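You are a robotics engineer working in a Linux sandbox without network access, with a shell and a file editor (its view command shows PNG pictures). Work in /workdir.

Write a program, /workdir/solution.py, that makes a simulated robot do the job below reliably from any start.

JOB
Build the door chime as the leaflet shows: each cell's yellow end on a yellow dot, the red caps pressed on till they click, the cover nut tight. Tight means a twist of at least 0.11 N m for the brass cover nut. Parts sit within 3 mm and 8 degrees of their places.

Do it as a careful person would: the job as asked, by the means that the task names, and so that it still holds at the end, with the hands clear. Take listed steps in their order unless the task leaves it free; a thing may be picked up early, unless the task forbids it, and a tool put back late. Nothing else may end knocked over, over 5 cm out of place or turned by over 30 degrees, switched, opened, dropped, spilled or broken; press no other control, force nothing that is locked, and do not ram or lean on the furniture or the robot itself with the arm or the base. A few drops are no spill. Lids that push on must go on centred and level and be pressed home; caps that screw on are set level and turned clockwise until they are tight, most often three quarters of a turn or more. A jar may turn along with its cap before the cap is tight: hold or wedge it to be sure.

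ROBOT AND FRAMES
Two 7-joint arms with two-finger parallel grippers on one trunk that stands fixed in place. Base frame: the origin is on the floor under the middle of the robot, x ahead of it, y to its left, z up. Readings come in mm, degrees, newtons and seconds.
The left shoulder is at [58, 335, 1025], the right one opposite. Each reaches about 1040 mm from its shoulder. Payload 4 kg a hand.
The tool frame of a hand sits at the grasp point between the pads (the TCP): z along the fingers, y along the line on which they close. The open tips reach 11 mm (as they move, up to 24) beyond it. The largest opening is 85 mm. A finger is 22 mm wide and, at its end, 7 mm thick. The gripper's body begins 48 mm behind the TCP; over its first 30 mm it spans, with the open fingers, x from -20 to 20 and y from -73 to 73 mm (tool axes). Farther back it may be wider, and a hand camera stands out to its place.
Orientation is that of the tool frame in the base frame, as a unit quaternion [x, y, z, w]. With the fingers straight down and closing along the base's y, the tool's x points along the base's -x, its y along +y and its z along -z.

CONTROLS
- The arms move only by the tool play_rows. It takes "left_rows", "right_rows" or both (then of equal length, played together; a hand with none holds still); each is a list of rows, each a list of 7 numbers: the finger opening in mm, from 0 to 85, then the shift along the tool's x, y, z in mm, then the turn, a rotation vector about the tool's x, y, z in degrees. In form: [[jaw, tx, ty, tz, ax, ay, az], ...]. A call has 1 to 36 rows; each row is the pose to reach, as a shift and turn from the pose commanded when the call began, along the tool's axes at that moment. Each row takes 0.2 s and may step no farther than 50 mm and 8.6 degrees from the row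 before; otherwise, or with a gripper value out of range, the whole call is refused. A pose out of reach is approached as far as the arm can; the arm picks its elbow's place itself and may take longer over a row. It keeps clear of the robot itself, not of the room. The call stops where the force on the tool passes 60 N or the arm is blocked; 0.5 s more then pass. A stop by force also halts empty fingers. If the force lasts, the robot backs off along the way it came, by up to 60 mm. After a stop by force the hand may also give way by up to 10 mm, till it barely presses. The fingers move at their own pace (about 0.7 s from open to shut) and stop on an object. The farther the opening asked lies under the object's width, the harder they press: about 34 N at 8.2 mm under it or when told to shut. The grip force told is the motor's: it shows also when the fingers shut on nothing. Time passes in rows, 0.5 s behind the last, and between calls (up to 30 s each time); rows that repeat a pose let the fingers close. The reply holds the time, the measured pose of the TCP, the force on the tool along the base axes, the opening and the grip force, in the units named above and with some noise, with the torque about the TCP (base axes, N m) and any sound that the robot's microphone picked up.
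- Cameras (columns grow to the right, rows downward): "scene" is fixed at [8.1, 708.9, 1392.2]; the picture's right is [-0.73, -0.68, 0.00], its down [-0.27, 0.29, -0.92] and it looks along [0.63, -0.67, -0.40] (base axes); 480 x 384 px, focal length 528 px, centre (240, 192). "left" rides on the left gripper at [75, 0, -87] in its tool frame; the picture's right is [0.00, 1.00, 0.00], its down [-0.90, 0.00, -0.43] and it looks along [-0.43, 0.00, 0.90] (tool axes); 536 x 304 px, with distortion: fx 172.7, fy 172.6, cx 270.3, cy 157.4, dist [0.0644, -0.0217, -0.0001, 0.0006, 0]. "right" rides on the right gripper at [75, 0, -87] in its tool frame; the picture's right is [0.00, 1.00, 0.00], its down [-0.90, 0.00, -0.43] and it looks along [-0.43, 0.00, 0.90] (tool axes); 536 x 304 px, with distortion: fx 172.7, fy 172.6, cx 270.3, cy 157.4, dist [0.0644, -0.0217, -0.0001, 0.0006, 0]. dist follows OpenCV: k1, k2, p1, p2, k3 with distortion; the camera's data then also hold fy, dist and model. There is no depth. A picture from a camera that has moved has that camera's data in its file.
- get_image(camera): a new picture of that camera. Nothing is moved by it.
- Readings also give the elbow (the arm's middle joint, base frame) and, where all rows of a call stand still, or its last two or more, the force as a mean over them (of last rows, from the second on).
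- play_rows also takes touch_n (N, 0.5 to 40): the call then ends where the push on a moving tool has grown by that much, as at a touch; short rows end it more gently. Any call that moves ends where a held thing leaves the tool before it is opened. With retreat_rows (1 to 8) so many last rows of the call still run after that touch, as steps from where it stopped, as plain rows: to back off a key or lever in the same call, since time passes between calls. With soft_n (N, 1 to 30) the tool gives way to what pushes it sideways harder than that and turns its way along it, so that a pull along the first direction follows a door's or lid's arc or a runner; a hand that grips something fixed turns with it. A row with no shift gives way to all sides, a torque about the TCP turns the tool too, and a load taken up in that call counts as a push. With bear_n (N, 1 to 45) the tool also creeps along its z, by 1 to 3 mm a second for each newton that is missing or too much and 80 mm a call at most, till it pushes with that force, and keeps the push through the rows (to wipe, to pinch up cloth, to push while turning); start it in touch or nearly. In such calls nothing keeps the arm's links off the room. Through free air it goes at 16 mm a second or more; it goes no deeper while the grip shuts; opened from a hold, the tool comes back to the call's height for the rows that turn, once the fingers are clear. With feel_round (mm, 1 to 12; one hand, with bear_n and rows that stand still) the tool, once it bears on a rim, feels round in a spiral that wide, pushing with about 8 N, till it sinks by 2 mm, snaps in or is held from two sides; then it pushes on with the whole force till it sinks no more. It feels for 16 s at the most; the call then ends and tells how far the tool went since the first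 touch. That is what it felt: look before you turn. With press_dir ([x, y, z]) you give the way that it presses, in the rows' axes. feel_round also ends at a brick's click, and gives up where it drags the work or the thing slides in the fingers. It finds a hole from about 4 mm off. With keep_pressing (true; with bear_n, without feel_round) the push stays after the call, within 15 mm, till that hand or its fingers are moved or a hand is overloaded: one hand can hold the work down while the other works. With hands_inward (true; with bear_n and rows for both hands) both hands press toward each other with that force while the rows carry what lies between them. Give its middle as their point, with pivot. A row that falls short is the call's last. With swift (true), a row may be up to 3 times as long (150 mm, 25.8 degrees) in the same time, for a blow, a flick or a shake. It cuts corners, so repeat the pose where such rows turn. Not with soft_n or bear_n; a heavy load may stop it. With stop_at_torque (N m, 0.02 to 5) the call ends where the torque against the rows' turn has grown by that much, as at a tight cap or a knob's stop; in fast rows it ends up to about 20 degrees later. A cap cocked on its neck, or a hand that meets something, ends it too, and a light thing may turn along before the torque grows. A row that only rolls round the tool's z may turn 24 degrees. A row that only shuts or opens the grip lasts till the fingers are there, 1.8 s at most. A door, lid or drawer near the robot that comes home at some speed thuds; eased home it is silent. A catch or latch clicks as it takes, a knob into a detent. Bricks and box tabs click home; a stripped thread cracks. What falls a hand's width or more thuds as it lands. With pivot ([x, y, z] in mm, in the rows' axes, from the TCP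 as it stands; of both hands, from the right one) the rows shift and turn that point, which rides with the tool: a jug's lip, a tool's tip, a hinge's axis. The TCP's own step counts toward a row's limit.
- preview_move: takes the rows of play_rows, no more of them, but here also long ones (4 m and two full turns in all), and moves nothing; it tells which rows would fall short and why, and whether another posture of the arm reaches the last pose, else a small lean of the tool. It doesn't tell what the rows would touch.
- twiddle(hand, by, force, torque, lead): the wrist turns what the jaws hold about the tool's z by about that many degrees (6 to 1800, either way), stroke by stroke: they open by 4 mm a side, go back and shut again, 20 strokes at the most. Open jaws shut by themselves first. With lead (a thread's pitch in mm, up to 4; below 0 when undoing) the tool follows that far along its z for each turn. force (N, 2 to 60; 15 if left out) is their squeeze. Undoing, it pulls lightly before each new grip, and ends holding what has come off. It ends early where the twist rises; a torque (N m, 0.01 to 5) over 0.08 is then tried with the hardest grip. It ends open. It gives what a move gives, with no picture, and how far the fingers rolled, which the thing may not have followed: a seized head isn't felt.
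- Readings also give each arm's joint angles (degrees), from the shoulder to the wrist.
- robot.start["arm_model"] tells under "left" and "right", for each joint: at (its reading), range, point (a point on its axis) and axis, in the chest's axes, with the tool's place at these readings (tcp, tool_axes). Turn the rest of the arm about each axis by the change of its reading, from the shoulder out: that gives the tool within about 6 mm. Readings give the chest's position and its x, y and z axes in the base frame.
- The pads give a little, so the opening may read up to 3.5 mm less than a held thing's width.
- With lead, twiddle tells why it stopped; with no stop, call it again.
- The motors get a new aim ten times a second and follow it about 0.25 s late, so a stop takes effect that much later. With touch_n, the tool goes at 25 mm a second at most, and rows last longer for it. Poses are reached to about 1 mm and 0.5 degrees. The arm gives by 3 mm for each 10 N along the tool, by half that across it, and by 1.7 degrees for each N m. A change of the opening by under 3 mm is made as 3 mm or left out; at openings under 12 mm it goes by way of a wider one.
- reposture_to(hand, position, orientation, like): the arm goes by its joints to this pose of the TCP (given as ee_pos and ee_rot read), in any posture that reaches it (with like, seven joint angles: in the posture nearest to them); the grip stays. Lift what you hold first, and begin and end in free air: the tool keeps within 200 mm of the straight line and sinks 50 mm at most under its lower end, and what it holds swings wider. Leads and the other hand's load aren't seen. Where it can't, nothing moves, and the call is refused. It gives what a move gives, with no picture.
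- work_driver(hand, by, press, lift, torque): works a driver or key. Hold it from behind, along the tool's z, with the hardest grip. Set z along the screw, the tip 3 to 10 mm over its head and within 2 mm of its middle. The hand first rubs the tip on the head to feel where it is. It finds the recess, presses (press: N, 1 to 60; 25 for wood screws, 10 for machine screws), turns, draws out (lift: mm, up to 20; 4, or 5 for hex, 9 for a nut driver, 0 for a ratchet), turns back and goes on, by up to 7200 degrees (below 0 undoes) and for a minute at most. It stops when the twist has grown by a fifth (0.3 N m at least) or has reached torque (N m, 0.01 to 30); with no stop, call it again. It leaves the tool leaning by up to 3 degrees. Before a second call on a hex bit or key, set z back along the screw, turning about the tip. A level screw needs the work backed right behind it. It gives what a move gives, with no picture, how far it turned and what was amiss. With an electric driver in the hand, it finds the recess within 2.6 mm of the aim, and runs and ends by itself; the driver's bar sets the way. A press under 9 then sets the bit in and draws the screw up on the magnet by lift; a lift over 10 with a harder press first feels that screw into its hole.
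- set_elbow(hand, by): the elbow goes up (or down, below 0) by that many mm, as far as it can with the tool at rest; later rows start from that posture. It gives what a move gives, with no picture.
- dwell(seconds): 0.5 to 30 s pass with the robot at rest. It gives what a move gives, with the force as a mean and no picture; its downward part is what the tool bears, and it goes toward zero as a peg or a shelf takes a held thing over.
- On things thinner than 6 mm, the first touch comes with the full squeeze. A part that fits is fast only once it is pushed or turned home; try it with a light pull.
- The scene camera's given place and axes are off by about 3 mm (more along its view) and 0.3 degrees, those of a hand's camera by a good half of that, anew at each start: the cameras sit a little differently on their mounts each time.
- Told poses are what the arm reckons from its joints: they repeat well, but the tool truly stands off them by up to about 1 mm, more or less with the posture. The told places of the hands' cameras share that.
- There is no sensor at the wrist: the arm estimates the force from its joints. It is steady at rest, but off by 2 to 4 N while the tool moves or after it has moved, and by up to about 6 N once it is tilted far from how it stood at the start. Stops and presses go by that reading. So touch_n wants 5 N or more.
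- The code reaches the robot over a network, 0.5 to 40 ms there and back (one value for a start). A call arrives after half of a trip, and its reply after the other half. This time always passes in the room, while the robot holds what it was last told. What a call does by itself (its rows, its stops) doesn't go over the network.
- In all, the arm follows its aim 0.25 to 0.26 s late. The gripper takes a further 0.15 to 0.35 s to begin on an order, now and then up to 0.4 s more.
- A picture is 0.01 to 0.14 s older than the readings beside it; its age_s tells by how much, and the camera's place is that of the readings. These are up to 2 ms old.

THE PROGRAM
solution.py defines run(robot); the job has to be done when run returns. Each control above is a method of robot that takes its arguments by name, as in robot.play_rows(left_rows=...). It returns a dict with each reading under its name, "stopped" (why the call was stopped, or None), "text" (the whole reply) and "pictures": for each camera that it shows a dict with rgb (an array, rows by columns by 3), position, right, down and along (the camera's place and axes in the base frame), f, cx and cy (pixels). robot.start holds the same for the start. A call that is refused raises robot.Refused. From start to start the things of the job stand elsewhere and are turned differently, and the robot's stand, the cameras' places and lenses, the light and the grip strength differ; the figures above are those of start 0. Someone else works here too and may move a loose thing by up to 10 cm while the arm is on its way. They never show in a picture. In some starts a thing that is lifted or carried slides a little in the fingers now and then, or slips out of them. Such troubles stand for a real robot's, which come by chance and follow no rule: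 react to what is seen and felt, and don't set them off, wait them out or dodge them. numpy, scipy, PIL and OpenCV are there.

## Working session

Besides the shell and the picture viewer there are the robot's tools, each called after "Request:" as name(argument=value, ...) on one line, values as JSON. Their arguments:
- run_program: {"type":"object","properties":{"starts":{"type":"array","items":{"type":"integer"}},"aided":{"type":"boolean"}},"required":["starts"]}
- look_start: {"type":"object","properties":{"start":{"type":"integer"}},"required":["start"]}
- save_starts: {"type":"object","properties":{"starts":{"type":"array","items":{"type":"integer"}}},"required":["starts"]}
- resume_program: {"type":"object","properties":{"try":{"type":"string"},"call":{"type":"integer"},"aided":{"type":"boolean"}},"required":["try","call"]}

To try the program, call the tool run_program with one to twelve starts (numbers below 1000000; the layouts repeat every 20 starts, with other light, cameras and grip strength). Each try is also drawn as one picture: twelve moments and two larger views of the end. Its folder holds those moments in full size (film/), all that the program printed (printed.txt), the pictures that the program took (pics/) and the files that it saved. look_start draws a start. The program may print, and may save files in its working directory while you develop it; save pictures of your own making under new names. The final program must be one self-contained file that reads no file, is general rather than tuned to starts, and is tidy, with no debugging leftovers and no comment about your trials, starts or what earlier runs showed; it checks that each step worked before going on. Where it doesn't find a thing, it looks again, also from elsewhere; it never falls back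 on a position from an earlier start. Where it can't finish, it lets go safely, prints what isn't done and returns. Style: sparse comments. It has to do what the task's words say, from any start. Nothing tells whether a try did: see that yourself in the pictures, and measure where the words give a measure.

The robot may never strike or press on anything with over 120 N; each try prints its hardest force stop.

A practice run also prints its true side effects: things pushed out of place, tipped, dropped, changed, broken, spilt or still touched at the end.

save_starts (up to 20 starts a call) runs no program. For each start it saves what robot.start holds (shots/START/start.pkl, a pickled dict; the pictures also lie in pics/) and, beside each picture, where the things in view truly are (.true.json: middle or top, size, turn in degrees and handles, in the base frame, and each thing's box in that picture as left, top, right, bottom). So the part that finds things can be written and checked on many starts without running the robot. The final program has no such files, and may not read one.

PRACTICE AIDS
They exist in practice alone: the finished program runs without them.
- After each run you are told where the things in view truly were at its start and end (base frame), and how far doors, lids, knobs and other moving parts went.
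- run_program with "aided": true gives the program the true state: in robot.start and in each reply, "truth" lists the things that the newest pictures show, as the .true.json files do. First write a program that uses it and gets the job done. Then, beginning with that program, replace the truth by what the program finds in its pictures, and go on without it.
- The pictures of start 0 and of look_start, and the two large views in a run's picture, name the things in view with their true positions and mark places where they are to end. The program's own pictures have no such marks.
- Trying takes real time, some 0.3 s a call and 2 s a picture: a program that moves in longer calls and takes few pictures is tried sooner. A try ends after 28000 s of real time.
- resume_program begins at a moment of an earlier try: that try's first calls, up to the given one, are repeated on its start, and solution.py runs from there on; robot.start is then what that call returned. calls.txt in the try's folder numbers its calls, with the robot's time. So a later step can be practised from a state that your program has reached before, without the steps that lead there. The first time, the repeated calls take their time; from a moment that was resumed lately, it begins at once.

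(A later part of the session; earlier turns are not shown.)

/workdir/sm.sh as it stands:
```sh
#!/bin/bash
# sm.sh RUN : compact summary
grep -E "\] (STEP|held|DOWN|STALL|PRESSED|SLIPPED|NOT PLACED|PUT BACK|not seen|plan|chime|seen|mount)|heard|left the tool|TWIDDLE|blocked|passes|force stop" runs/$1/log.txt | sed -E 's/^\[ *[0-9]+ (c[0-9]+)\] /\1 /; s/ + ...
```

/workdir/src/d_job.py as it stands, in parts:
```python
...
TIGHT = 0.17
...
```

Request:
run_program(starts=[0,6,7,9,10,11,12,17])

```text
start 0: the program ran to its end; ended at 199 s after 129 calls; force stops 0; side effects: none; picture: runs/012_start0/film.png
truly, at the start (base frame, mm): rubber grommet middle [520.0, 269.0, 910.0], turned 10.0 degrees; green chime cell middle [626.0, 267.0, 917.0], turned -90.0 degrees; rubber grommet middle [568.0, 309.0, 910.0], turned -64.0 degrees; green chime cell middle [626.0, 222.0, 917.0], turned -90.0 degrees; rubber grommet middle [483.0, 90.0, 910.0], turned 18.0 degrees; green chime cell middle [626.0, 177.0, 917.0], turned -90.0 degrees; rubber grommet middle [481.0, 35.0, 910.0], turned 32.0 degrees; green chime cell middle [626.0, 132.0, 917.0], turned -90.0 degrees; long tone bar middle [592.0, -294.0, 919.0], turned -103.0 degrees; short tone bar middle [542.0, -283.0, 919.0], turned -103.0 degrees; blue cell clamp middle [495.0, -272.0, 921.0], turned -103.0 degrees; striker coil middle [663.0, -235.0, 920.0], turned -175.0 degrees; brown chime cover middle [783.0, -275.0, 930.0], turned -90.0 degrees; red push cap middle [690.0, 348.0, 911.0], turned -69.0 degrees; red push cap middle [466.0, -29.0, 911.0], turned 54.0 degrees; red push cap middle [496.0, 203.0, 911.0], turned 36.0 degrees
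truly, at the end (base frame, mm): rubber grommet middle [520.0, 269.0, 910.0], turned 10.0 degrees; green chime cell middle [622.0, 268.0, 917.0], turned -90.0 degrees; rubber grommet middle [568.0, 309.0, 910.0], turned -64.0 degrees; green chime cell middle [626.0, 218.0, 943.0], turned -85.0 degrees; rubber grommet middle [483.0, 90.0, 910.0], turned 18.0 degrees; green chime cell middle [621.0, 261.0, 942.0], turned 87.0 degrees; rubber grommet middle [481.0, 35.0, 910.0], turned 32.0 degrees; green chime cell middle [623.0, 289.0, 944.0], turned -94.0 degrees; long tone bar middle [592.0, -294.0, 919.0], turned -103.0 degrees; short tone bar middle [542.0, -283.0, 919.0], turned -103.0 degrees; blue cell clamp middle [495.0, -272.0, 921.0], turned -103.0 degrees; striker coil middle [663.0, -235.0, 920.0], turned -175.0 degrees; brown chime cover middle [783.0, -275.0, 930.0], turned -90.0 degrees; red push cap middle [690.0, 348.0, 911.0], turned -69.0 degrees; red push cap middle [466.0, -29.0, 911.0], turned 54.0 degrees; red push cap middle [496.0, 203.0, 911.0], turned 36.0 degrees
Stopped: the chime's base went out of sight. Not done: cells, clamp, coil, grommets, long bar, short bar, caps, cover, nut.

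start 6: the program ran to its end; ended at 500 s after 353 calls; force stops 2, the hardest at 132 N; side effects: ch grommet1 on the floor; ch nut on the floor; picture: runs/012_start6/film.png
truly, at the start (base frame, mm): rubber grommet middle [325.0, 128.0, 910.0], turned 131.0 degrees; green chime cell middle [453.0, 317.0, 917.0], turned -84.0 degrees; rubber grommet middle [333.0, -96.0, 910.0], turned -36.0 degrees; green chime cell middle [458.0, 272.0, 917.0], turned -84.0 degrees; rubber grommet middle [603.0, 379.0, 910.0], turned 51.0 degrees; green chime cell middle [463.0, 227.0, 917.0], turned -84.0 degrees; rubber grommet middle [344.0, 342.0, 910.0], turned 20.0 degrees; green chime cell middle [468.0, 183.0, 917.0], turned -84.0 degrees; long tone bar middle [477.0, -242.0, 919.0], turned -88.0 degrees; short tone bar middle [426.0, -244.0, 919.0], turned -88.0 degrees; blue cell clamp middle [378.0, -246.0, 921.0], turned -88.0 degrees; striker coil middle [520.0, -225.0, 920.0], turned 0.0 degrees; brown chime cover middle [620.0, -217.0, 930.0], turned -86.0 degrees; red push cap middle [358.0, 408.0, 911.0], turned -149.0 degrees; red push cap middle [342.0, 184.0, 911.0], turned 159.0 degrees; red push cap middle [429.0, 378.0, 911.0], turned 84.0 degrees
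truly, at the end (base frame, mm): rubber grommet middle [372.0, 57.0, 924.0], turned 126.0 degrees; green chime cell middle [327.0, -11.0, 923.0], turned 89.0 degrees; green chime cell middle [327.0, 17.0, 923.0], turned -91.0 degrees; rubber grommet middle [617.0, 413.0, 910.0], turned 56.0 degrees; green chime cell middle [328.0, 45.0, 923.0], turned 89.0 degrees; rubber grommet middle [370.0, -55.0, 924.0], turned 21.0 degrees; green chime cell middle [328.0, 74.0, 923.0], turned -91.0 degrees; long tone bar middle [477.0, -242.0, 919.0], turned -88.0 degrees; short tone bar middle [426.0, -244.0, 919.0], turned -88.0 degrees; blue cell clamp middle [327.0, 32.0, 935.0], turned -91.0 degrees; striker coil middle [325.0, -88.0, 928.0], turned 89.0 degrees; brown chime cover middle [620.0, -217.0, 930.0], turned -86.0 degrees; red push cap middle [358.0, 408.0, 911.0], turned -149.0 degrees; red push cap middle [342.0, 184.0, 911.0], turned 159.0 degrees; red push cap middle [429.0, 378.0, 911.0], turned 84.0 degrees; red push cap middle [398.0, 246.0, 911.0], turned -175.0 degrees
Stopped: the hand's way is blocked. Not done: grommets, long bar, short bar, caps, cover, nut.

start 7: the program ran to its end; ended at 274 s after 158 calls; force stops 0; side effects: none; picture: runs/012_start7/film.png
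truly, at the start (base frame, mm): rubber grommet middle [680.0, 399.0, 910.0], turned 91.0 degrees; green chime cell middle [576.0, 318.0, 917.0], turned -90.0 degrees; rubber grommet middle [609.0, 371.0, 910.0], turned 14.0 degrees; green chime cell middle [576.0, 273.0, 917.0], turned -90.0 degrees; rubber grommet middle [428.0, 1.0, 910.0], turned 174.0 degrees; green chime cell middle [576.0, 228.0, 917.0], turned -90.0 degrees; rubber grommet middle [527.0, 368.0, 910.0], turned -160.0 degrees; green chime cell middle [576.0, 183.0, 917.0], turned -90.0 degrees; long tone bar middle [543.0, -215.0, 919.0], turned -96.0 degrees; short tone bar middle [492.0, -210.0, 919.0], turned -96.0 degrees; blue cell clamp middle [444.0, -205.0, 921.0], turned -96.0 degrees; striker coil middle [600.0, -275.0, 920.0], turned -5.0 degrees; brown chime cover middle [733.0, -225.0, 930.0], turned -90.0 degrees; red push cap middle [507.0, 245.0, 911.0], turned 133.0 degrees; red push cap middle [437.0, 285.0, 911.0], turned 131.0 degrees; red push cap middle [620.0, 429.0, 911.0], turned 155.0 degrees
truly, at the end (base frame, mm): rubber grommet middle [680.0, 399.0, 910.0], turned 91.0 degrees; green chime cell middle [577.0, 323.0, 917.0], turned -91.0 degrees; rubber grommet middle [609.0, 371.0, 910.0], turned 14.0 degrees; green chime cell middle [576.0, 278.0, 917.0], turned -91.0 degrees; rubber grommet middle [428.0, 1.0, 910.0], turned 174.0 degrees; green chime cell middle [575.0, 233.0, 917.0], turned -91.0 degrees; rubber grommet middle [527.0, 368.0, 910.0], turned -160.0 degrees; green chime cell middle [521.0, 87.0, 923.0], turned -90.0 degrees; long tone bar middle [543.0, -215.0, 919.0], turned -96.0 degrees; short tone bar middle [492.0, -210.0, 919.0],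 turned -96.0 degrees; blue cell clamp middle [444.0, -205.0, 921.0], turned -96.0 degrees; striker coil middle [600.0, -275.0, 920.0], turned -5.0 degrees; brown chime cover middle [733.0, -225.0, 930.0], turned -90.0 degrees; red push cap middle [507.0, 245.0, 911.0], turned 133.0 degrees; red push cap middle [437.0, 285.0, 911.0], turned 131.0 degrees; red push cap middle [620.0, 429.0, 911.0], turned 155.0 degrees
Stopped: the cell did not go into its place. Not done: cells, clamp, coil, grommets, long bar, short bar, caps, cover, nut.

start 9: the program ran to its end; ended at 218 s after 140 calls; force stops 0; side effects: none; picture: runs/012_start9/film.png
truly, at the start (base frame, mm): rubber grommet middle [413.0, 91.0, 910.0], turned 77.0 degrees; green chime cell middle [471.0, 156.0, 917.0], turned -86.0 degrees; rubber grommet middle [379.0, 84.0, 910.0], turned -112.0 degrees; green chime cell middle [475.0, 111.0, 917.0], turned -86.0 degrees; rubber grommet middle [333.0, -93.0, 910.0], turned 102.0 degrees; green chime cell middle [478.0, 66.0, 917.0], turned -86.0 degrees; rubber grommet middle [415.0, 29.0, 910.0], turned 12.0 degrees; green chime cell middle [481.0, 22.0, 917.0], turned -86.0 degrees; long tone bar middle [443.0, -389.0, 919.0], turned -92.0 degrees; short tone bar middle [392.0, -387.0, 919.0], turned -92.0 degrees; blue cell clamp middle [344.0, -386.0, 921.0], turned -92.0 degrees; striker coil middle [506.0, -311.0, 920.0], turned 74.0 degrees; brown chime cover middle [637.0, -378.0, 930.0], turned -91.0 degrees; red push cap middle [398.0, 240.0, 911.0], turned 3.0 degrees; red push cap middle [310.0, 13.0, 911.0], turned 106.0 degrees; red push cap middle [368.0, 177.0, 911.0], turned -160.0 degrees
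truly, at the end (base frame, mm): rubber grommet middle [413.0, 91.0, 910.0], turned 77.0 degrees; green chime cell middle [472.0, 168.0, 931.0], turned -88.0 degrees; rubber grommet middle [379.0, 84.0, 910.0], turned -112.0 degrees; green chime cell middle [474.0, 112.0, 939.0], turned -86.0 degrees; rubber grommet middle [333.0, -93.0, 910.0], turned 102.0 degrees; green chime cell middle [477.0, 67.0, 917.0], turned -86.0 degrees; rubber grommet middle [415.0, 29.0, 910.0], turned 12.0 degrees; green chime cell middle [473.0, 140.0, 934.0], turned 93.0 degrees; long tone bar middle [443.0, -389.0, 919.0], turned -92.0 degrees; short tone bar middle [392.0, -387.0, 919.0], turned -92.0 degrees; blue cell clamp middle [344.0, -386.0, 921.0], turned -92.0 degrees; striker coil middle [506.0, -311.0, 920.0], turned 74.0 degrees; brown chime cover middle [637.0, -378.0, 930.0], turned -91.0 degrees; red push cap middle [310.0, 13.0, 911.0], turned 106.0 degrees; red push cap middle [372.0, 15.0, 911.0], turned -43.0 degrees; brass cover nut middle [506.0, -407.0, 912.0], turned 144.0 degrees
Stopped: the chime's base went out of sight. Not done: cells, clamp, coil, grommets, long bar, short bar, caps, cover, nut.

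start 10: the program ran to its end; ended at 310 s after 221 calls; force stops 0; side effects: none; picture: runs/012_start10/film.png
truly, at the start (base frame, mm): rubber grommet middle [500.0, 172.0, 910.0], turned 26.0 degrees; green chime cell middle [564.0, 295.0, 917.0], turned -86.0 degrees; rubber grommet middle [660.0, 356.0, 910.0], turned -59.0 degrees; green chime cell middle [567.0, 250.0, 917.0], turned -86.0 degrees; rubber grommet middle [452.0, 318.0, 910.0], turned -78.0 degrees; green chime cell middle [571.0, 205.0, 917.0], turned -86.0 degrees; rubber grommet middle [507.0, 307.0, 910.0], turned 108.0 degrees; green chime cell middle [574.0, 160.0, 917.0], turned -86.0 degrees; long tone bar middle [547.0, -270.0, 919.0], turned -86.0 degrees; short tone bar middle [496.0, -274.0, 919.0], turned -86.0 degrees; blue cell clamp middle [448.0, -277.0, 921.0], turned -86.0 degrees; striker coil middle [619.0, -249.0, 920.0], turned 35.0 degrees; brown chime cover middle [733.0, -275.0, 930.0], turned -90.0 degrees; red push cap middle [484.0, 266.0, 911.0], turned 41.0 degrees; red push cap middle [426.0, 67.0, 911.0], turned 76.0 degrees; red push cap middle [652.0, 314.0, 911.0], turned -161.0 degrees
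truly, at the end (base frame, mm): rubber grommet middle [500.0, 173.0, 910.0], turned 26.0 degrees; green chime cell middle [566.0, 297.0, 941.0], turned -88.0 degrees; rubber grommet middle [660.0, 356.0, 910.0], turned -59.0 degrees; green chime cell middle [566.0, 324.0, 940.0], turned 90.0 degrees; rubber grommet middle [452.0, 318.0, 910.0], turned -78.0 degrees; green chime cell middle [606.0, 368.0, 938.0], turned -99.0 degrees; rubber grommet middle [507.0, 307.0, 910.0], turned 108.0 degrees; green chime cell middle [566.0, 352.0, 941.0], turned -90.0 degrees; long tone bar middle [547.0, -270.0, 919.0], turned -86.0 degrees; short tone bar middle [496.0, -274.0, 919.0], turned -86.0 degrees; blue cell clamp middle [448.0, -277.0, 921.0], turned -86.0 degrees; striker coil middle [619.0, -249.0, 920.0], turned 35.0 degrees; brown chime cover middle [733.0, -275.0, 930.0], turned -90.0 degrees; red push cap middle [484.0, 266.0, 911.0], turned 41.0 degrees; red push cap middle [426.0, 67.0, 911.0], turned 76.0 degrees; red push cap middle [434.0, 211.0, 911.0], turned -156.0 degrees
Stopped: the chime's base went out of sight. Not done: cells, clamp, coil, grommets, long bar, short bar, caps, cover, nut.

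start 11: the program ran to its end; ended at 935 s after 678 calls; force stops 0; side effects: none; picture: runs/012_start11/film.png
truly, at the start (base frame, mm): rubber grommet middle [451.0, 228.0, 910.0], turned 153.0 degrees; green chime cell middle [521.0, 253.0, 917.0], turned -89.0 degrees; rubber grommet middle [467.0, 68.0, 910.0], turned -175.0 degrees; green chime cell middle [522.0, 208.0, 917.0], turned -89.0 degrees; rubber grommet middle [432.0, 148.0, 910.0], turned -123.0 degrees; green chime cell middle [523.0, 163.0, 917.0], turned -89.0 degrees; rubber grommet middle [396.0, 115.0, 910.0], turned -51.0 degrees; green chime cell middle [524.0, 118.0, 917.0], turned -89.0 degrees; long tone bar middle [487.0, -347.0, 919.0], turned -95.0 degrees; short tone bar middle [437.0, -342.0, 919.0], turned -95.0 degrees; blue cell clamp middle [389.0, -338.0, 921.0], turned -95.0 degrees; striker coil middle [570.0, -272.0, 920.0], turned -123.0 degrees; brown chime cover middle [684.0, -337.0, 930.0], turned -89.0 degrees; red push cap middle [423.0, 64.0, 911.0], turned 159.0 degrees; red push cap middle [372.0, 271.0, 911.0], turned -27.0 degrees; red push cap middle [357.0, 22.0, 911.0], turned -86.0 degrees
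truly, at the end (base frame, mm): green chime cell middle [465.0, -151.0, 923.0], turned -110.0 degrees; rubber grommet middle [483.0, -233.0, 924.0], turned -179.0 degrees; green chime cell middle [484.0, -98.0, 923.0], turned -110.0 degrees; green chime cell middle [474.0, -124.0, 923.0], turned 71.0 degrees; rubber grommet middle [520.0, -128.0, 924.0], turned -57.0 degrees; green chime cell middle [456.0, -177.0, 923.0], turned 70.0 degrees; long tone bar middle [501.0, -181.0, 931.0], turned -110.0 degrees; short tone bar middle [417.0, -150.0, 931.0], turned -109.0 degrees; blue cell clamp middle [470.0, -138.0, 935.0], turned -110.0 degrees; striker coil middle [429.0, -251.0, 928.0], turned -109.0 degrees; brown chime cover middle [687.0, -337.0, 930.0], turned -90.0 degrees; red push cap middle [483.0, -234.0, 939.0], turned 155.0 degrees; red push cap middle [430.0, -113.0, 939.0], turned -32.0 degrees; red push cap middle [521.0, -128.0, 939.0], turned -91.0 degrees; red push cap middle [404.0, -188.0, 939.0], turned -123.0 degrees; brass cover nut middle [557.0, -379.0, 912.0], turned 41.0 degrees
Stopped: the cover did not go into its place. Not done: cover, nut.

start 12: the program ran to its end; ended at 652 s after 511 calls; force stops 0; side effects: ch cap3 on the floor; picture: runs/012_start12/film.png
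truly, at the start (base frame, mm): rubber grommet middle [510.0, 382.0, 910.0], turned 59.0 degrees; green chime cell middle [562.0, 323.0, 917.0], turned -89.0 degrees; rubber grommet middle [472.0, 188.0, 910.0], turned -156.0 degrees; green chime cell middle [563.0, 278.0, 917.0], turned -89.0 degrees; rubber grommet middle [454.0, 156.0, 910.0], turned -84.0 degrees; green chime cell middle [563.0, 233.0, 917.0], turned -89.0 degrees; rubber grommet middle [414.0, 40.0, 910.0], turned -147.0 degrees; green chime cell middle [564.0, 188.0, 917.0], turned -89.0 degrees; long tone bar middle [535.0, -240.0, 919.0], turned -98.0 degrees; short tone bar middle [485.0, -233.0, 919.0], turned -98.0 degrees; blue cell clamp middle [437.0, -226.0, 921.0], turned -98.0 degrees; striker coil middle [606.0, -226.0, 920.0], turned 97.0 degrees; brown chime cover middle [727.0, -222.0, 930.0], turned -90.0 degrees; red push cap middle [442.0, 388.0, 911.0], turned -111.0 degrees; red push cap middle [702.0, 403.0, 911.0], turned 135.0 degrees; red push cap middle [438.0, 101.0, 911.0], turned 179.0 degrees
truly, at the end (base frame, mm): rubber grommet middle [463.0, -84.0, 924.0], turned 25.0 degrees; green chime cell middle [444.0, -25.0, 923.0], turned 62.0 degrees; rubber grommet middle [515.0, 15.0, 924.0], turned -156.0 degrees; green chime cell middle [458.0, 0.0, 923.0], turned -118.0 degrees; rubber grommet middle [449.0, -84.0, 918.0], turned -108.0 degrees; green chime cell middle [484.0, 50.0, 923.0], turned -119.0 degrees; rubber grommet middle [402.0, 44.0, 910.0], turned -159.0 degrees; green chime cell middle [471.0, 25.0, 923.0], turned 62.0 degrees; long tone bar middle [535.0, -240.0, 919.0], turned -98.0 degrees; short tone bar middle [485.0, -233.0, 919.0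], turned -98.0 degrees; blue cell clamp middle [464.0, 13.0, 935.0], turned -118.0 degrees; striker coil middle [407.0, -93.0, 928.0], turned 62.0 degrees; brown chime cover middle [727.0, -222.0, 930.0], turned -90.0 degrees; red push cap middle [442.0, 388.0, 911.0], turned -111.0 degrees; red push cap middle [702.0, 403.0, 911.0], turned 135.0 degrees; red push cap middle [433.0, 102.0, 911.0], turned 175.0 degrees
Stopped: no grommet could be found and picked up. Not done: grommets, long bar, short bar, caps, cover, nut.

start 17: the program ran to its end; ended at 728 s after 548 calls; force stops 0; side effects: ch plate tipped; ch plate on the floor; ch grommet0 on the floor; ch cell0 on the floor; ch grommet1 on the floor; ch cell1 on the floor; picture: runs/012_start17/film.png
truly, at the start (base frame, mm): rubber grommet middle [615.0, 393.0, 910.0], turned -141.0 degrees; green chime cell middle [496.0, 299.0, 917.0], turned -72.0 degrees; rubber grommet middle [423.0, 188.0, 910.0], turned 92.0 degrees; green chime cell middle [510.0, 256.0, 917.0], turned -72.0 degrees; rubber grommet middle [556.0, 350.0, 910.0], turned -165.0 degrees; green chime cell middle [524.0, 214.0, 917.0], turned -72.0 degrees; rubber grommet middle [436.0, 125.0, 910.0], turned -105.0 degrees; green chime cell middle [539.0, 171.0, 917.0], turned -72.0 degrees; long tone bar middle [553.0, -235.0, 919.0], turned -90.0 degrees; short tone bar middle [502.0, -235.0, 919.0], turned -90.0 degrees; blue cell clamp middle [454.0, -235.0, 921.0], turned -90.0 degrees; striker coil middle [614.0, -171.0, 920.0], turned -81.0 degrees; brown chime cover middle [735.0, -228.0, 930.0], turned -89.0 degrees; red push cap middle [454.0, 378.0, 911.0], turned 80.0 degrees; red push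 cap middle [428.0, 305.0, 911.0], turned 146.0 degrees; red push cap middle [519.0, 382.0, 911.0], turned -67.0 degrees
truly, at the end (base frame, mm): long tone bar middle [553.0, -235.0, 919.0], turned -90.0 degrees; short tone bar middle [502.0, -235.0, 919.0], turned -90.0 degrees; striker coil middle [169.0, -281.0, 15.0], turned 73.0 degrees; brown chime cover middle [735.0, -228.0, 930.0], turned -89.0 degrees; red push cap middle [455.0, 405.0, 911.0], turned 81.0 degrees; red push cap middle [416.0, 467.0, 911.0], turned 131.0 degrees; brass cover nut middle [617.0, -238.0, 912.0], turned -28.0 degrees; brass latch bolt middle [468.0, 443.0, 919.0], turned -87.0 degrees; steel thumb nut middle [468.0, 499.0, 912.0], turned -90.0 degrees; bar rest middle [503.0, -235.0, 911.0], turned -90.0 degrees; black lock cover middle [540.0, 523.0, 920.0], turned -84.0 degrees; door chime leaflet middle [494.0, 54.0, 1045.0], turned 127.0 degrees; guide book drawer middle [552.0, 550.0, 787.0], slid to 0.0 (shut 0.0, open 275.0)
truly, parts that move: guide book drawer slides from 0 (shut) to 275 (open) mm: 0 at the start, 0 to 0 on the way, 0 at the end
Stopped: the hand's way is blocked. Not done: grommets, long bar, short bar, caps, cover, nut.
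```

```bash
cd /workdir; for s in 0 7 9; do echo == $s; ./sm.sh 012_start$s 150 | grep -v -E "plan|mount|seen" | head -32; done; grep -c "NOT HOME" runs/012_*/log.txt
```

```text
== 0
c48 STEP cells
c56 chime [-0.47 0.35 0.07] 0.98 342 [0.06 0.04 0.03] 0.02
c56 held [ 1.21 -0.2 0 0. 0 0. ] 0.71 25 [0.22 0.14 0 0. 0 0. ] True
c64 DOWN cell (0, 0) [0.5 0.23 1.49] [-2. 0.6 7.2]
c70 PRESSED 20 -0.71 [-3.2 2.5 16.9] 0
c71 STEP cells
c80 chime [ 0.18 -1.95 0.69] 0.97 334 [0.06 0.04 0.03] 0.01
c80 held [ 0.41 0.68 0 0 0 0 ] 0.62 29 [0.2 0.13 0 0. 0 0. ] True
c88 DOWN cell (0, 0) [0.22 0.88 2.89] [-0.3 -0.2 10.9]
c94 PRESSED 20 -0.71 [-5.1 3.1 17.8] 0
c95 STEP cells
c104 chime [-0.57 1.69 -0.43] 0.97 336 [0.06 0.04 0.03] -0.06
c104 held [ 1.01 0.02 0 0 0 0 ] 0.65 26 [0.2 0.12 0 0. 0 0. ] True
c112 STALL cell (0, 0) [-0.04 -0.7 3.79] [-3.3 1. 11.2]
c116 chime [-1.31 1.39 2.31] 0.2 69 [0.2 0.11 0.07] -0.29
c118 chime [-0.28 0.95 1.59] 0.13 44 [0.22 0.18 0.12] -0.36
c120 chime [-1.05 0.97 2.69] 0.17 53 [0.28 0.15 0.1 ] -0.32
c122 chime [1.63 2.52 1.75] 0.18 52 [0.43 0.18 0.13] -0.14
c124 chime [ 6.91 -2.9 -1.57] 0.18 65 [0.21 0.17 0.13] 0.18
c124 PUT BACK cell
== 7
c48 STEP cells
c56 chime [-0.38 -0.15 0.05] 0.97 334 [0.06 0.04 0.03] 0.26
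c56 held [ 0.89 0.44 0 0 0 0 ] 0.74 29 [0.19 0.11 0 0. 0 0. ] True
c64 DOWN cell (0, 0) [ 0.45 -0.12 1.5 ] [-4.6 1.7 8.7]
c70 PRESSED 20 -0.4 [-3.9 2.3 17.2] 0
c71 STEP cells
c80 chime [ 0.21 -1.8 0.68] 0.97 326 [0.06 0.04 0.03] 0.1
c80 held [ 2.19 0.2 0 0 0 0 ] 0.76 29 [0.17 0.11 0 0. 0 0. ] True
c80 PUT BACK cell
c94 chime [0 0.1 -0.03] 0.97 333 [0.06 0.04 0.03] 0.13
c94 held [ 2.44 0.11 0 0 0 0 ] 0.79 30 [0.16 0.12 0 0. 0 0. ] True
c94 PUT BACK cell
c108 chime [-0.06 0.01 0.01] 0.96 329 [0.06 0.04 0.03] 0.24
c108 held [ 2.12 -0.28 0 0. 0 0 ] 0.78 29 [0.16 0.11 0 0. 0 0. ] True
c108 PUT BACK cell
c122 chime [ 0.01 -0.16 0 ] 0.97 331 [0.06 0.04 0.03] 0.25
c122 held [ 2.54 -0.01 0 0. 0 0 ] 0.7 26 [0.19 0.12 0 0. 0 0. ] True
c122 PUT BACK cell
c136 chime [ 0.32 0.09 -0.02] 0.97 334 [0.06 0.04 0.03] 0.23
c136 held [ 2.28 0.27 0 0 0 0 ] 0.59 22 [0.21 0.11 0 0. 0 0. ] True
c136 PUT BACK cell
c150 chime [-0.27 0.02 0.03] 0.97 334 [0.06 0.04 0.03] 0.25
c150 held [ 2.03 -0.01 0 0. 0 0 ] 0.74 28 [0.18 0.11 0 0. 0 0. ] True
c150 PUT BACK cell
== 9
c45 STEP cells
c53 chime [-0.17 0.21 -0.1 ] 0.98 334 [0.06 0.04 0.03] 0.19
c53 held [ 0.83 0.21 0 0 0 0 ] 0.78 29 [0.2 0.12 0 0. 0 0. ] True
c61 DOWN cell (0, 0) [ 0.9 -0.24 2.79] [-2.7 1.2 12.6]
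c67 PRESSED 20 1.0 [ 0.1 -0.1 0.1] 0
c68 STEP cells
c77 chime [ 0.55 -1.19 0.66] 0.97 331 [0.06 0.04 0.03] -0.02
c77 held [ 2.19 0.54 0 0 0 0 ] 0.73 33 [0.17 0.14 0 0. 0 0. ] True
c77 PUT BACK cell
c91 chime [-0.03 0.09 0.02] 0.97 329 [0.06 0.04 0.03] -0.01
c91 held [ 1.76 0.38 0 0 0 0 ] 0.79 30 [0.17 0.12 0 0. 0 0. ] True
c99 DOWN cell (0, 0) [1. 1. 2.49] [ 0 -0.6 11.2]
c105 PRESSED 20 -0.6 [-2.3 2. 19.7] 0
c106 STEP cells
c115 chime [-0.85 1.46 -0.57] 0.98 330 [0.06 0.04 0.03] 0.16
c115 held [ 1.19 0.28 0 0 0 0 ] 0.73 27 [0.2 0.12 0 0. 0 0. ] True
c123 STALL cell (0, 0) [ 0.68 -0.12 3.59] [-1.9 0.8 11.9]
c127 chime [12.07 -1.32 4.98] 0.14 49 [0.24 0.2 0.11] 0.14
c129 chime [10.37 -1.4 3.87] 0.13 46 [0.26 0.22 0.12] 0.07
c131 chime [-3.87 3.02 -1.4 ] 0.06 16 [0.48 0.59 0.28] -0.07
c133 chime [1.71 1.39 1.23] 0.08 21 [0.9 0.54 0.22] -0.02
c135 chime [ 6.88 -0.9 4.12] 0.15 52 [0.2 0.19 0.12] -0.07
c135 PUT BACK cell
runs/012_start0/log.txt:0
runs/012_start10/log.txt:0
runs/012_start11/log.txt:0
runs/012_start12/log.txt:0
runs/012_start17/log.txt:0
runs/012_start6/log.txt:1
runs/012_start7/log.txt:0
runs/012_start9/log.txt:0
```

```bash
cd /workdir && awk '/offer cell/{c++} c==1' runs/012_start0/log.txt | cut -c1-200 | head -40
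```

```text
[ 159 c56]   view 20 left offer cell
[ 159 c56] chime [-0.47  0.35  0.07] 0.98 342 [0.06 0.04 0.03] 0.02
[ 159 c56] held [ 1.21 -0.2   0.    0.    0.    0.  ] 0.71 25 [0.22 0.14 0.   0.   0.   0.  ] True
[ 162 c57]     l at [-72.21  -2.34  58.79] yaw -0 tilt 7.0 err [-0.    0.09 -0.7 ] F [-1.1 -0.3 -0.1] gap 14.0 28.1 j7 141 spl 36  
[ 163 c58]     l at [-72.71  -2.14  56.19] yaw 0 tilt 6.5 err [-0.5   0.29 -0.3 ] F [ 0.2 -1.3  0.1] gap 14.0 28.7 j7 142 spl 33  
[ 164 c59]     l at [-72.21  -2.64  53.89] yaw -0 tilt 6.9 err [-0.   -0.21 -0.1 ] F [ 0.4 -0.6 -0.2] gap 14.0 28.6 j7 142 spl 33  
[ 166 c60]     l at [-72.31  -2.54  52.09] yaw -0 tilt 6.9 err [-0.1  -0.11  0.1 ] F [0.9 0.5 0.2] gap 14.0 29.2 j7 141 spl 33  
[ 168 c61]     l at [-72.41  -1.94  47.49] yaw 0 tilt 6.7 err [-0.2   0.49 -0.  ] F [ 0.5 -0.6 -0.2] gap 14.0 28.3 j7 142 spl 34  
[ 171 c62]     l at [-71.81  -5.24  47.29] yaw -0 tilt 6.3 err [ 0.4   0.19 -0.2 ] F [-0.   1.3  0.7] gap 14.0 28.8 j7 141 spl 33  
[ 174 c63]     l at [-71.91  -3.04  44.99] yaw 0 tilt 0.4 err [ 0.3  -0.84  0.29] F [ 0.4  0.1 -0.3] gap 14.0 28.9 j7 144 spl 36  
[ 177 c64]     l at [-71.71  -1.64  40.19] yaw 0 tilt 0.2 err [0.5  0.23 5.49] F [-0.6 -2.   7.2] gap 14.0 28.8 j7 144 spl 36 {'touch_n': 14} 
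[ 177 c64] DOWN cell (0, 0) [0.5  0.23 1.49] [-2.   0.6  7.2]
[ 179 c65]     l at [-71.71  -1.64  40.09] yaw 0 tilt 0.2 err [ 0.   0.  -0.1] F [-0.5 -1.8  7.3] gap 14.0 28.9 j7 144 spl 36  
[ 184 c66]     l at [-71.71  -1.64  40.09] yaw 0 tilt 0.2 err [ 0.    0.   -0.05] F [-0.   0.4 -0.2] gap 18.0 0.0 j7 144 spl 36  
[ 186 c67]     l at [-71.71  -2.04  57.59] yaw 0 tilt 0.2 err [ 0.   -0.4  -5.23] F [-0.6 -0.3 -1.1] gap 18.0 0.1 j7 144 spl 36  
[ 186 c68]   view 21 left placed cell
[ 189 c69]     l at [-72.61   0.66  63.09] yaw 0 tilt 0.2 err [-0.61  0.66 -0.11] F [-0.6 -0.3  0. ] gap 0.0 27.0 j7 145 spl 35  
[ 193 c70]     l at [-71.91   0.36  48.49] yaw 0 tilt 0.6 err [ 0.09  0.36 11.63] F [-2.5 -3.2 16.9] gap 0.0 23.9 j7 144 spl 37 {'touch_n': 20} 
[ 193 c70] PRESSED 20 -0.71 [-3.2  2.5 16.9] 0
[ 196 c71]     l at [-72.41   0.46  63.29] yaw 0 tilt 0.5 err [-0.41  0.46  0.09] F [-0.8 -0.7 -0.2] gap 0.0 26.9 j7 145 spl 36  
[ 196 c71] STEP cells
[ 196 c71] plan cell left 6.04 [-211.25   56.55    5.4 ] [ 0.   0.  27.5  0.   0.   0. ]
[ 199 c72]     l at [-212.12   53.74   64.89] yaw -1 tilt 0.3 err [-0.02 -0.9  -0.7 ] F [0.6 0.7 0.3] gap 24.0 0.2 j7 160 spl 33  
[ 200 c73]   view 22 left hover cell
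[ 200 c73] seen [-1.94 -0.01  0.    0.   -0.    1.37] [0.8153846153846154]
[ 201 c74]     l at [-212.52   52.94   47.39] yaw 0 tilt 0.2 err [-0.4   0.24 -0.2 ] F [ 0.2  0.6 -1.1] gap 24.0 0.1 j7 159 spl 34  
[ 202 c75]     l at [-212.22   53.24   33.09] yaw 0 tilt 0.2 err [-0.1   0.54  0.2 ] F [0.2 0.5 1.3] gap 24.0 0.1 j7 159 spl 36 {'touch_n': 7} 
[ 206 c76]     l at [-212.22   53.14   33.09] yaw 0 tilt 0.2 err [-0.05  0.17  0.1 ] F [0.2 0.4 1.4] gap 14.5 23.8 j7 159 spl 36  
[ 207 c77]     l at [-211.42   53.44   45.09] yaw 0 tilt 0.3 err [0.78 0.38 0.05] F [-0.2  0.3 -0.6] gap 14.5 24.0 j7 159 spl 35  
[ 218 c78]     l at [-18.6  -32.63 100.09] yaw 164 tilt 0.4 err [-0.19 -0.02  0.47] F [-0.5  0.1 -1. ] gap 14.5 24.6 j7 -12 spl -41  
[ 220 c79]     l at [ -0.   -40.53 100.59] yaw 180 tilt 0.1 err [-0.   -0.53  0.59] F [0.3 0.7 0.9] gap 14.5 23.3 j7 -28 spl -47  
```

```bash
cd /workdir
for s in 6 12; do echo == $s; ./sm.sh 012_start$s 130 | grep -v -E "mount|STEP" | awk '/plan clamp/{f=1} f' | head -70; done
```

```text
== 6
c147 plan clamp right 9.91 [260.22 -43.93 12. ] [ 0 0. 25.5 0 0. 180. ]
c150 seen [ 0.31 0.03 0 0. 0 -0.02] [0.9619565217391305]
c156 chime [0.07 3.09 0.43] 0.99 249 [0.05 0.05 0.04] -0.14
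c156 held [-0.14 -0.51 -0.01 0.03 0.03 -0.14] 0.91 141 [0.1 0.06 0.3 0.3 0.53 0.05] True
c161 DOWN clamp (0, 0) [ 0.15 -0.24 -0.11] [ 0.2 -0.4 6.4]
c167 PRESSED 8 -0.2 [-0.1 0 1.6] 0
c168 plan coil right 3.05 [240.55 92.61 0 ] [ 0 0. 40.58 0 0. 180. ]
c170 seen [ 0.65 -0.9 0 0 0 0.72] [0.7956989247311828]
c176 chime [-0.03 -0.07 0.01] 0.99 322 [0.06 0.04 0.03] -0.27
c176 held [-0.28 0.03 0 0 0 0 ] 0.52 38 [0.1 0.22 0 0. 0 0. ] True
c184 STALL coil (0, 0) [ 0.17 -0.21 8.1 ] [-1.1 -0.5 0.8]
c188 chime [ 5.41 -9.79 -4.38] 0.99 332 [0.05 0.04 0.03] -0.23
c190 chime [ 0.14 -0.07 -0.05] 0.99 322 [0.06 0.04 0.03] -0.3
c190 held [ 0.23 0.09 0 0 0 0 ] 0.51 37 [0.1 0.19 0 0. 0 0. ] True
c198 STALL coil (0, 0) [0.61 0.41 7.8 ] [-0.4 -2.2 0.1]
c202 chime [ 4.85 -7.74 -3.55] 0.97 323 [0.06 0.04 0.03] -0.39
c204 chime [-0.25 0.19 0.01] 0.97 312 [0.06 0.04 0.03] -0.25
c204 held [-0.46 -0.04 0 0 0 0 ] 0.46 33 [0.12 0.21 0 0. 0 0. ] True
c206 r at [92.7 -4.28 71.5 ] yaw -8 tilt 10.4  F [ 1.65 -1.91 12. ] gap 26.8 28.9 j7 132 spl 22 heard: thud, thud, thud
c212 STALL coil (-1, 0) [1.71 0.21 8.2 ] [-3.6 -6.8 25.4]
c216 chime [10.36 -3.48 1.06] 0.09 31 [0.2 0.21 0.14] 0.01
c218 chime [ 8.56 -1.05 2.6 ] 0.09 30 [0.26 0.21 0.15] -0.18
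c220 chime [10.34 -0.04 3.42] 0.09 26 [0.23 0.23 0.17] 0.01
c222 chime [ 0.01 -0.22 -0.01] 0.99 237 [0.09 0.06 0.04] -0.1
c222 held [-0.49 0.08 0 0 0 0. ] 0.38 29 [0.15 0.15 0 0. 0 0. ] True
c230 DOWN coil (1, 0) [-0.2 0.34 -2.3 ] [ 0.8 -0.1 1.9]
c236 PRESSED 8 5.3 [ 1.2 -0.5 0.8] 0
c239 PRESSED 20 5.1 [-1. 0 2.] 0
c245 PUT BACK coil
c249 plan coil right 3.48 [175.23 182.25 -0.3 ] [ 0 0. 40.58 0 0. 180. ]
c251 seen [-2.46 -0.36 0.3 0 0 -0.89] [0.7526881720430108]
c257 chime [0.33 0.19 0.01] 0.98 316 [0.06 0.04 0.03] -0.17
c257 held [-0.57 -0.03 0 0 0 0 ] 0.42 31 [0.12 0.22 0 0. 0 0. ] True
c265 STALL coil (0, 0) [ 0.97 -1.36 6.2 ] [-1.3 -1.5 1.1]
c269 chime [ 2.32 -1.23 -0.49] 0.98 320 [0.06 0.04 0.03] -0.26
c269 held [-0.28 0.03 0 0 0 0 ] 0.44 33 [0.12 0.23 0 0. 0 0. ] True
c270 r at [93.43 -5.02 68.4 ] yaw -15 tilt 10.0  F [ 0.59 1.29 -1.2 ] gap 26.8 28.6 j7 122 spl 20 heard: thud, thud, thud
c277 STALL coil (0, 0) [ 0.74 -0.21 7.7 ] [-0.1 -0.7 0.6]
c281 chime [ 4.99 -9.08 -4.14] 0.98 329 [0.06 0.04 0.03] -0.39
c283 chime [ 0.24 -0.17 -0.01] 0.98 316 [0.06 0.04 0.03] -0.27
c283 held [ 0.32 0.01 0 0 0 0 ] 0.56 41 [0.11 0.18 0 0. 0 0. ] True
c291 STALL coil (-1, 0) [ 1.9 -0.15 7.7 ] [-2.4 -1.4 0.8]
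c295 chime [ 2.06 -6.06 -3.27] 0.98 324 [0.06 0.04 0.03] -0.33
c295 held [-0.1 0.2 0 0 0 0 ] 0.56 41 [0.12 0.18 0 0. 0 0. ] True
c303 DOWN coil (1, 0) [ 0.61 -0.17 -0.5 ] [-0.6 0.4 7.7]
c309 PRESSED 8 -1.3 [1. 0.8 1.4] 0
c310 plan grommet right 0.24 [-115.75 -93.99 0 ] [ 0 0. 25.5 0 0. 0 ]
c312 seen [ 0.06 0.29 0 0 0 0 ] [1.0]
c319 chime [ 1.61 -0.47 -0.04] 0.98 273 [0.09 0.04 0.03] -0.24
c319 held [ 0.02 -0.01 0 0 0 0 ] 1.0 14 [0.17 0.23 0 0. 0 0. ] True
c324 DOWN grommet (0, 0) [ 0.04 -0.12 -0.1 ] [ 0.4 -0.8 4.9]
c328 plan grommet left 4.74 [-322.13 -156.41 0 ] [ 0 0. 25.5 0 0. 15. ]
c333 seen [ 0.06 0.22 0 0 0 0 ] [1.0]
c339 chime [0.75 0.24 0.08] 0.96 261 [0.1 0.04 0.03] 0.05
c339 held [ 0.73 0.02 0 0 0 0 ] 0.86 12 [0.18 0.26 0 0. 0 0. ] True
c344 DOWN grommet (0, 0) [ 0.26 0.41 -0.7 ] [-3. -0.1 3.4]
c348 plan grommet left 45.31 [-456.24 70.78 0 ] [ 0 5.4 27.36 -10.21 -10.21 -89.58]
== 12
c139 plan clamp right 10.26 [240.05 -84.8 12. ] [ 0 0. 25.5 0 0. 180. ]
c142 seen [-0.67 -0.5 0 0 0 -0.09] [0.9946236559139785]
c148 chime [0.11 2.65 0.63] 1.0 251 [0.05 0.05 0.04] 0.0
c148 held [-0.5 -0.39 0 0.02 -0.14 -0.07] 0.95 139 [0.09 0.06 0.3 0.3 0.55 0.05] True
c153 DOWN clamp (0, 0) [-0.09 0.17 -0.1 ] [-0.3 -1.4 6.5]
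c159 PRESSED 8 -0.0 [ 0.1 -0.7 2.7] 0
c160 plan coil right 3.09 [242.68 79.37 0 ] [ 0 0. 40.58 0 0. 0 ]
c162 seen [-0.68 0.24 0 0 0 -0.8 ] [0.7473684210526316]
c168 chime [-0.6 -0.85 0.05] 0.99 329 [0.05 0.04 0.03] -0.55
c168 held [-0.68 0.04 0 0 0. 0 ] 0.6 43 [0.1 0.18 0 0. 0 0. ] True
c176 STALL coil (0, 0) [ 0.54 -0.56 7.8 ] [-0.6 -1. 1.3]
c180 chime [ 4.75 -8.53 -4.16] 0.99 334 [0.05 0.04 0.03] 0.03
c182 chime [-0.15 0.3 -0.03] 0.99 327 [0.06 0.04 0.03] -0.03
c182 held [ 0.74 0.09 0 0 0 0. ] 0.61 43 [0.1 0.19 0 0. 0 0. ] True
c190 STALL coil (0, 0) [-0.59 0.22 8. ] [ 0.3 -1.4 1.6]
c194 chime [ 7.11 -10.23 -4.36] 1.0 329 [0.05 0.04 0.03] -0.03
c196 chime [0.16 0.08 0.03] 0.99 325 [0.06 0.04 0.03] -0.08
c196 held [-0.34 0.12 0 0 0 0. ] 0.5 36 [0.11 0.19 0 0. 0 0. ] True
c204 STALL coil (-1, 0) [ 0.73 -0.15 7.7 ] [-0.9 -1.2 0.1]
c208 chime [ 9.69 -11.97 -5. ] 0.99 308 [0.05 0.04 0.03] -0.03
c210 chime [0 0.28 0.08] 0.99 325 [0.06 0.04 0.03] -0.13
c210 held [-0.15 -0.05 0 0. 0 0 ] 0.42 30 [0.15 0.17 0 0. 0 0. ] True
c211 r at [94.89 -3.69 68.5 ] yaw -13 tilt 9.7  F [-0.66 -0.25 -0.8 ] gap 26.7 26.5 j7 132 spl 31 heard: thud, thud
c218 STALL coil (1, 0) [0.54 0.3 7.6 ] [-0.6 -0.8 1.4]
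c222 chime [ 9.24 -12.45 -5.54] 1.0 308 [0.05 0.04 0.03] -0.01
c224 chime [-0.12 0.12 -0.1 ] 0.98 321 [0.06 0.04 0.03] -0.09
c224 held [ 0.32 -0.08 0 0. 0 0. ] 0.44 31 [0.13 0.17 0 0. 0 0. ] True
c232 STALL coil (0, 1) [0.47 0.8 7.3 ] [ 0 -2.2 0.4]
c236 chime [ 3.43 -7.69 -3.29] 0.99 334 [0.06 0.04 0.03] 0.22
c238 chime [0.11 0.18 0.02] 0.98 319 [0.06 0.04 0.03] 0.02
c238 held [ 1.25 0.03 0 0 0 0. ] 0.57 41 [0.12 0.15 0 0. 0 0. ] True
c246 STALL coil (0, -1) [-0.61 0.73 6.2 ] [-0.8 -1.1 2.2]
c248 PUT BACK coil
c252 plan coil right 3.41 [149.16 206.83 0 ] [ 0 0. 40.58 0 0. 0 ]
c254 seen [ 1.11 -0.43 0 0 0 -0.13] [0.8105263157894737]
c259 r at [149.36 113.97 108.4 ] yaw 6 tilt 0.1  F [0.69 1.55 1. ] gap 17.3 0.0 j7 163 spl 37 stopped in row 5 (right hand): the h
c259 SLIPPED coil
c261 plan coil right 0.76 [142.75 242.67 0 ] [ 0 0. 40.58 0 0. 0 ]
c263 seen [-13.95 4.21 0 0 0 155.58] [0.7]
c263 plan coil right 1.57 [143.42 228.11 0 ] [ 0 0. 40.58 0 0. 0 ]
c265 seen [ -0.09 0.86 0 0 0 -179.6 ] [0.7789473684210526]
c271 chime [ 10.31 -12.51 -6.04] 0.99 298 [0.05 0.04 0.04] 0.05
c273 chime [-0.21 -0.23 0.02] 0.98 322 [0.06 0.04 0.03] 0.06
c273 held [-0.55 0.04 0 0 0 0. ] 0.61 43 [0.11 0.16 0 0. 0 0. ] True
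c281 DOWN coil (0, 0) [ 0.58 -0.6 0.1 ] [-1.5 -1.5 7.2]
c287 PRESSED 8 -0.8 [1.2 0.1 1.8] 0
c288 plan grommet left 4.1 [-189.34 -74.78 0 ] [ 0 0. 25.5 0 0. 0 ]
c294 seen [ 1.14 0.65 0 0 0 0. ] [1.0]
c301 chime [-1.55 -0.47 -0.48] 1.0 234 [0.1 0.04 0.04] -0.17
c301 held [ 0.37 0.01 0 0. 0 0 ] 0.77 10 [0.23 0.26 0 0. 0 0. ] True
c306 DOWN grommet (0, 0) [-0.6 0.38 -1.6 ] [1.1 0.1 2.6]
c310 plan grommet left 0.08 [-150.88 -77.36 0 ] [ 0 0. 25.5 0 0. 0 ]
c312 seen [ 1.06 -0.79 0 0 0 0. ] [1.0]
c318 chime [ 0.1 -0.67 0.2 ] 1.0 230 [0.11 0.05 0.04] -0.19
c318 held [-0.1 0.01 0 0 0 0 ] 0.79 11 [0.23 0.26 0 0. 0 0. ] True
c323 STALL grommet (0, 0) [-0.18 0.44 11.1 ] [-1.1 -0.1 0.9]
c327 chime [-0.34 -0.39 -0.16] 1.0 223 [0.1 0.05 0.04] -0.25
c327 held [ 2.32 0.03 0 0 0 0. ] 1.0 13 [0.21 0.24 0 0. 0 0. ] True
c327 PUT BACK grommet
c331 plan grommet left 0.09 [-150.81 -75.15 0 ] [ 0 0. 25.5 0 0. 0 ]
c333 seen [ 1.74 -0.24 0 0 0. 0.11] [1.0]
c339 chime [ 0.04 -0.24 -0.01] 1.0 227 [0.1 0.05 0.04] -0.15
c339 held [ 0.89 0.02 0 0 0 0 ] 0.79 11 [0.23 0.26 0 0. 0 0. ] True
c344 STALL grommet (0, 0) [-0.57 0.87 12.4 ] [ 0.4 -1.3 2.8]
c348 chime [ 0.25 -0.83 -0.34] 1.0 230 [0.1 0.05 0.04] -0.21
c348 held [ 1.49 0.09 0 0 0 0. ] 1.0 13 [0.18 0.23 0 0. 0 0. ] True
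c353 STALL grommet (0, 0) [ 0.53 0.15 16.1 ] [ 0 -0.9 1.4]
c357 chime [-0.06 -0.06 0 ] 0.99 226 [0.11 0.05 0.04] -0.32
c357 held [ 0.01 -0.03 0 0. 0 0. ] 0.88 14 [0.2 0.21 0 0. 0 0. ] True
c362 STALL grommet (-1, 0) [-0.21 1.32 15.2 ] [ 2.1 -1.7 3.4]
```

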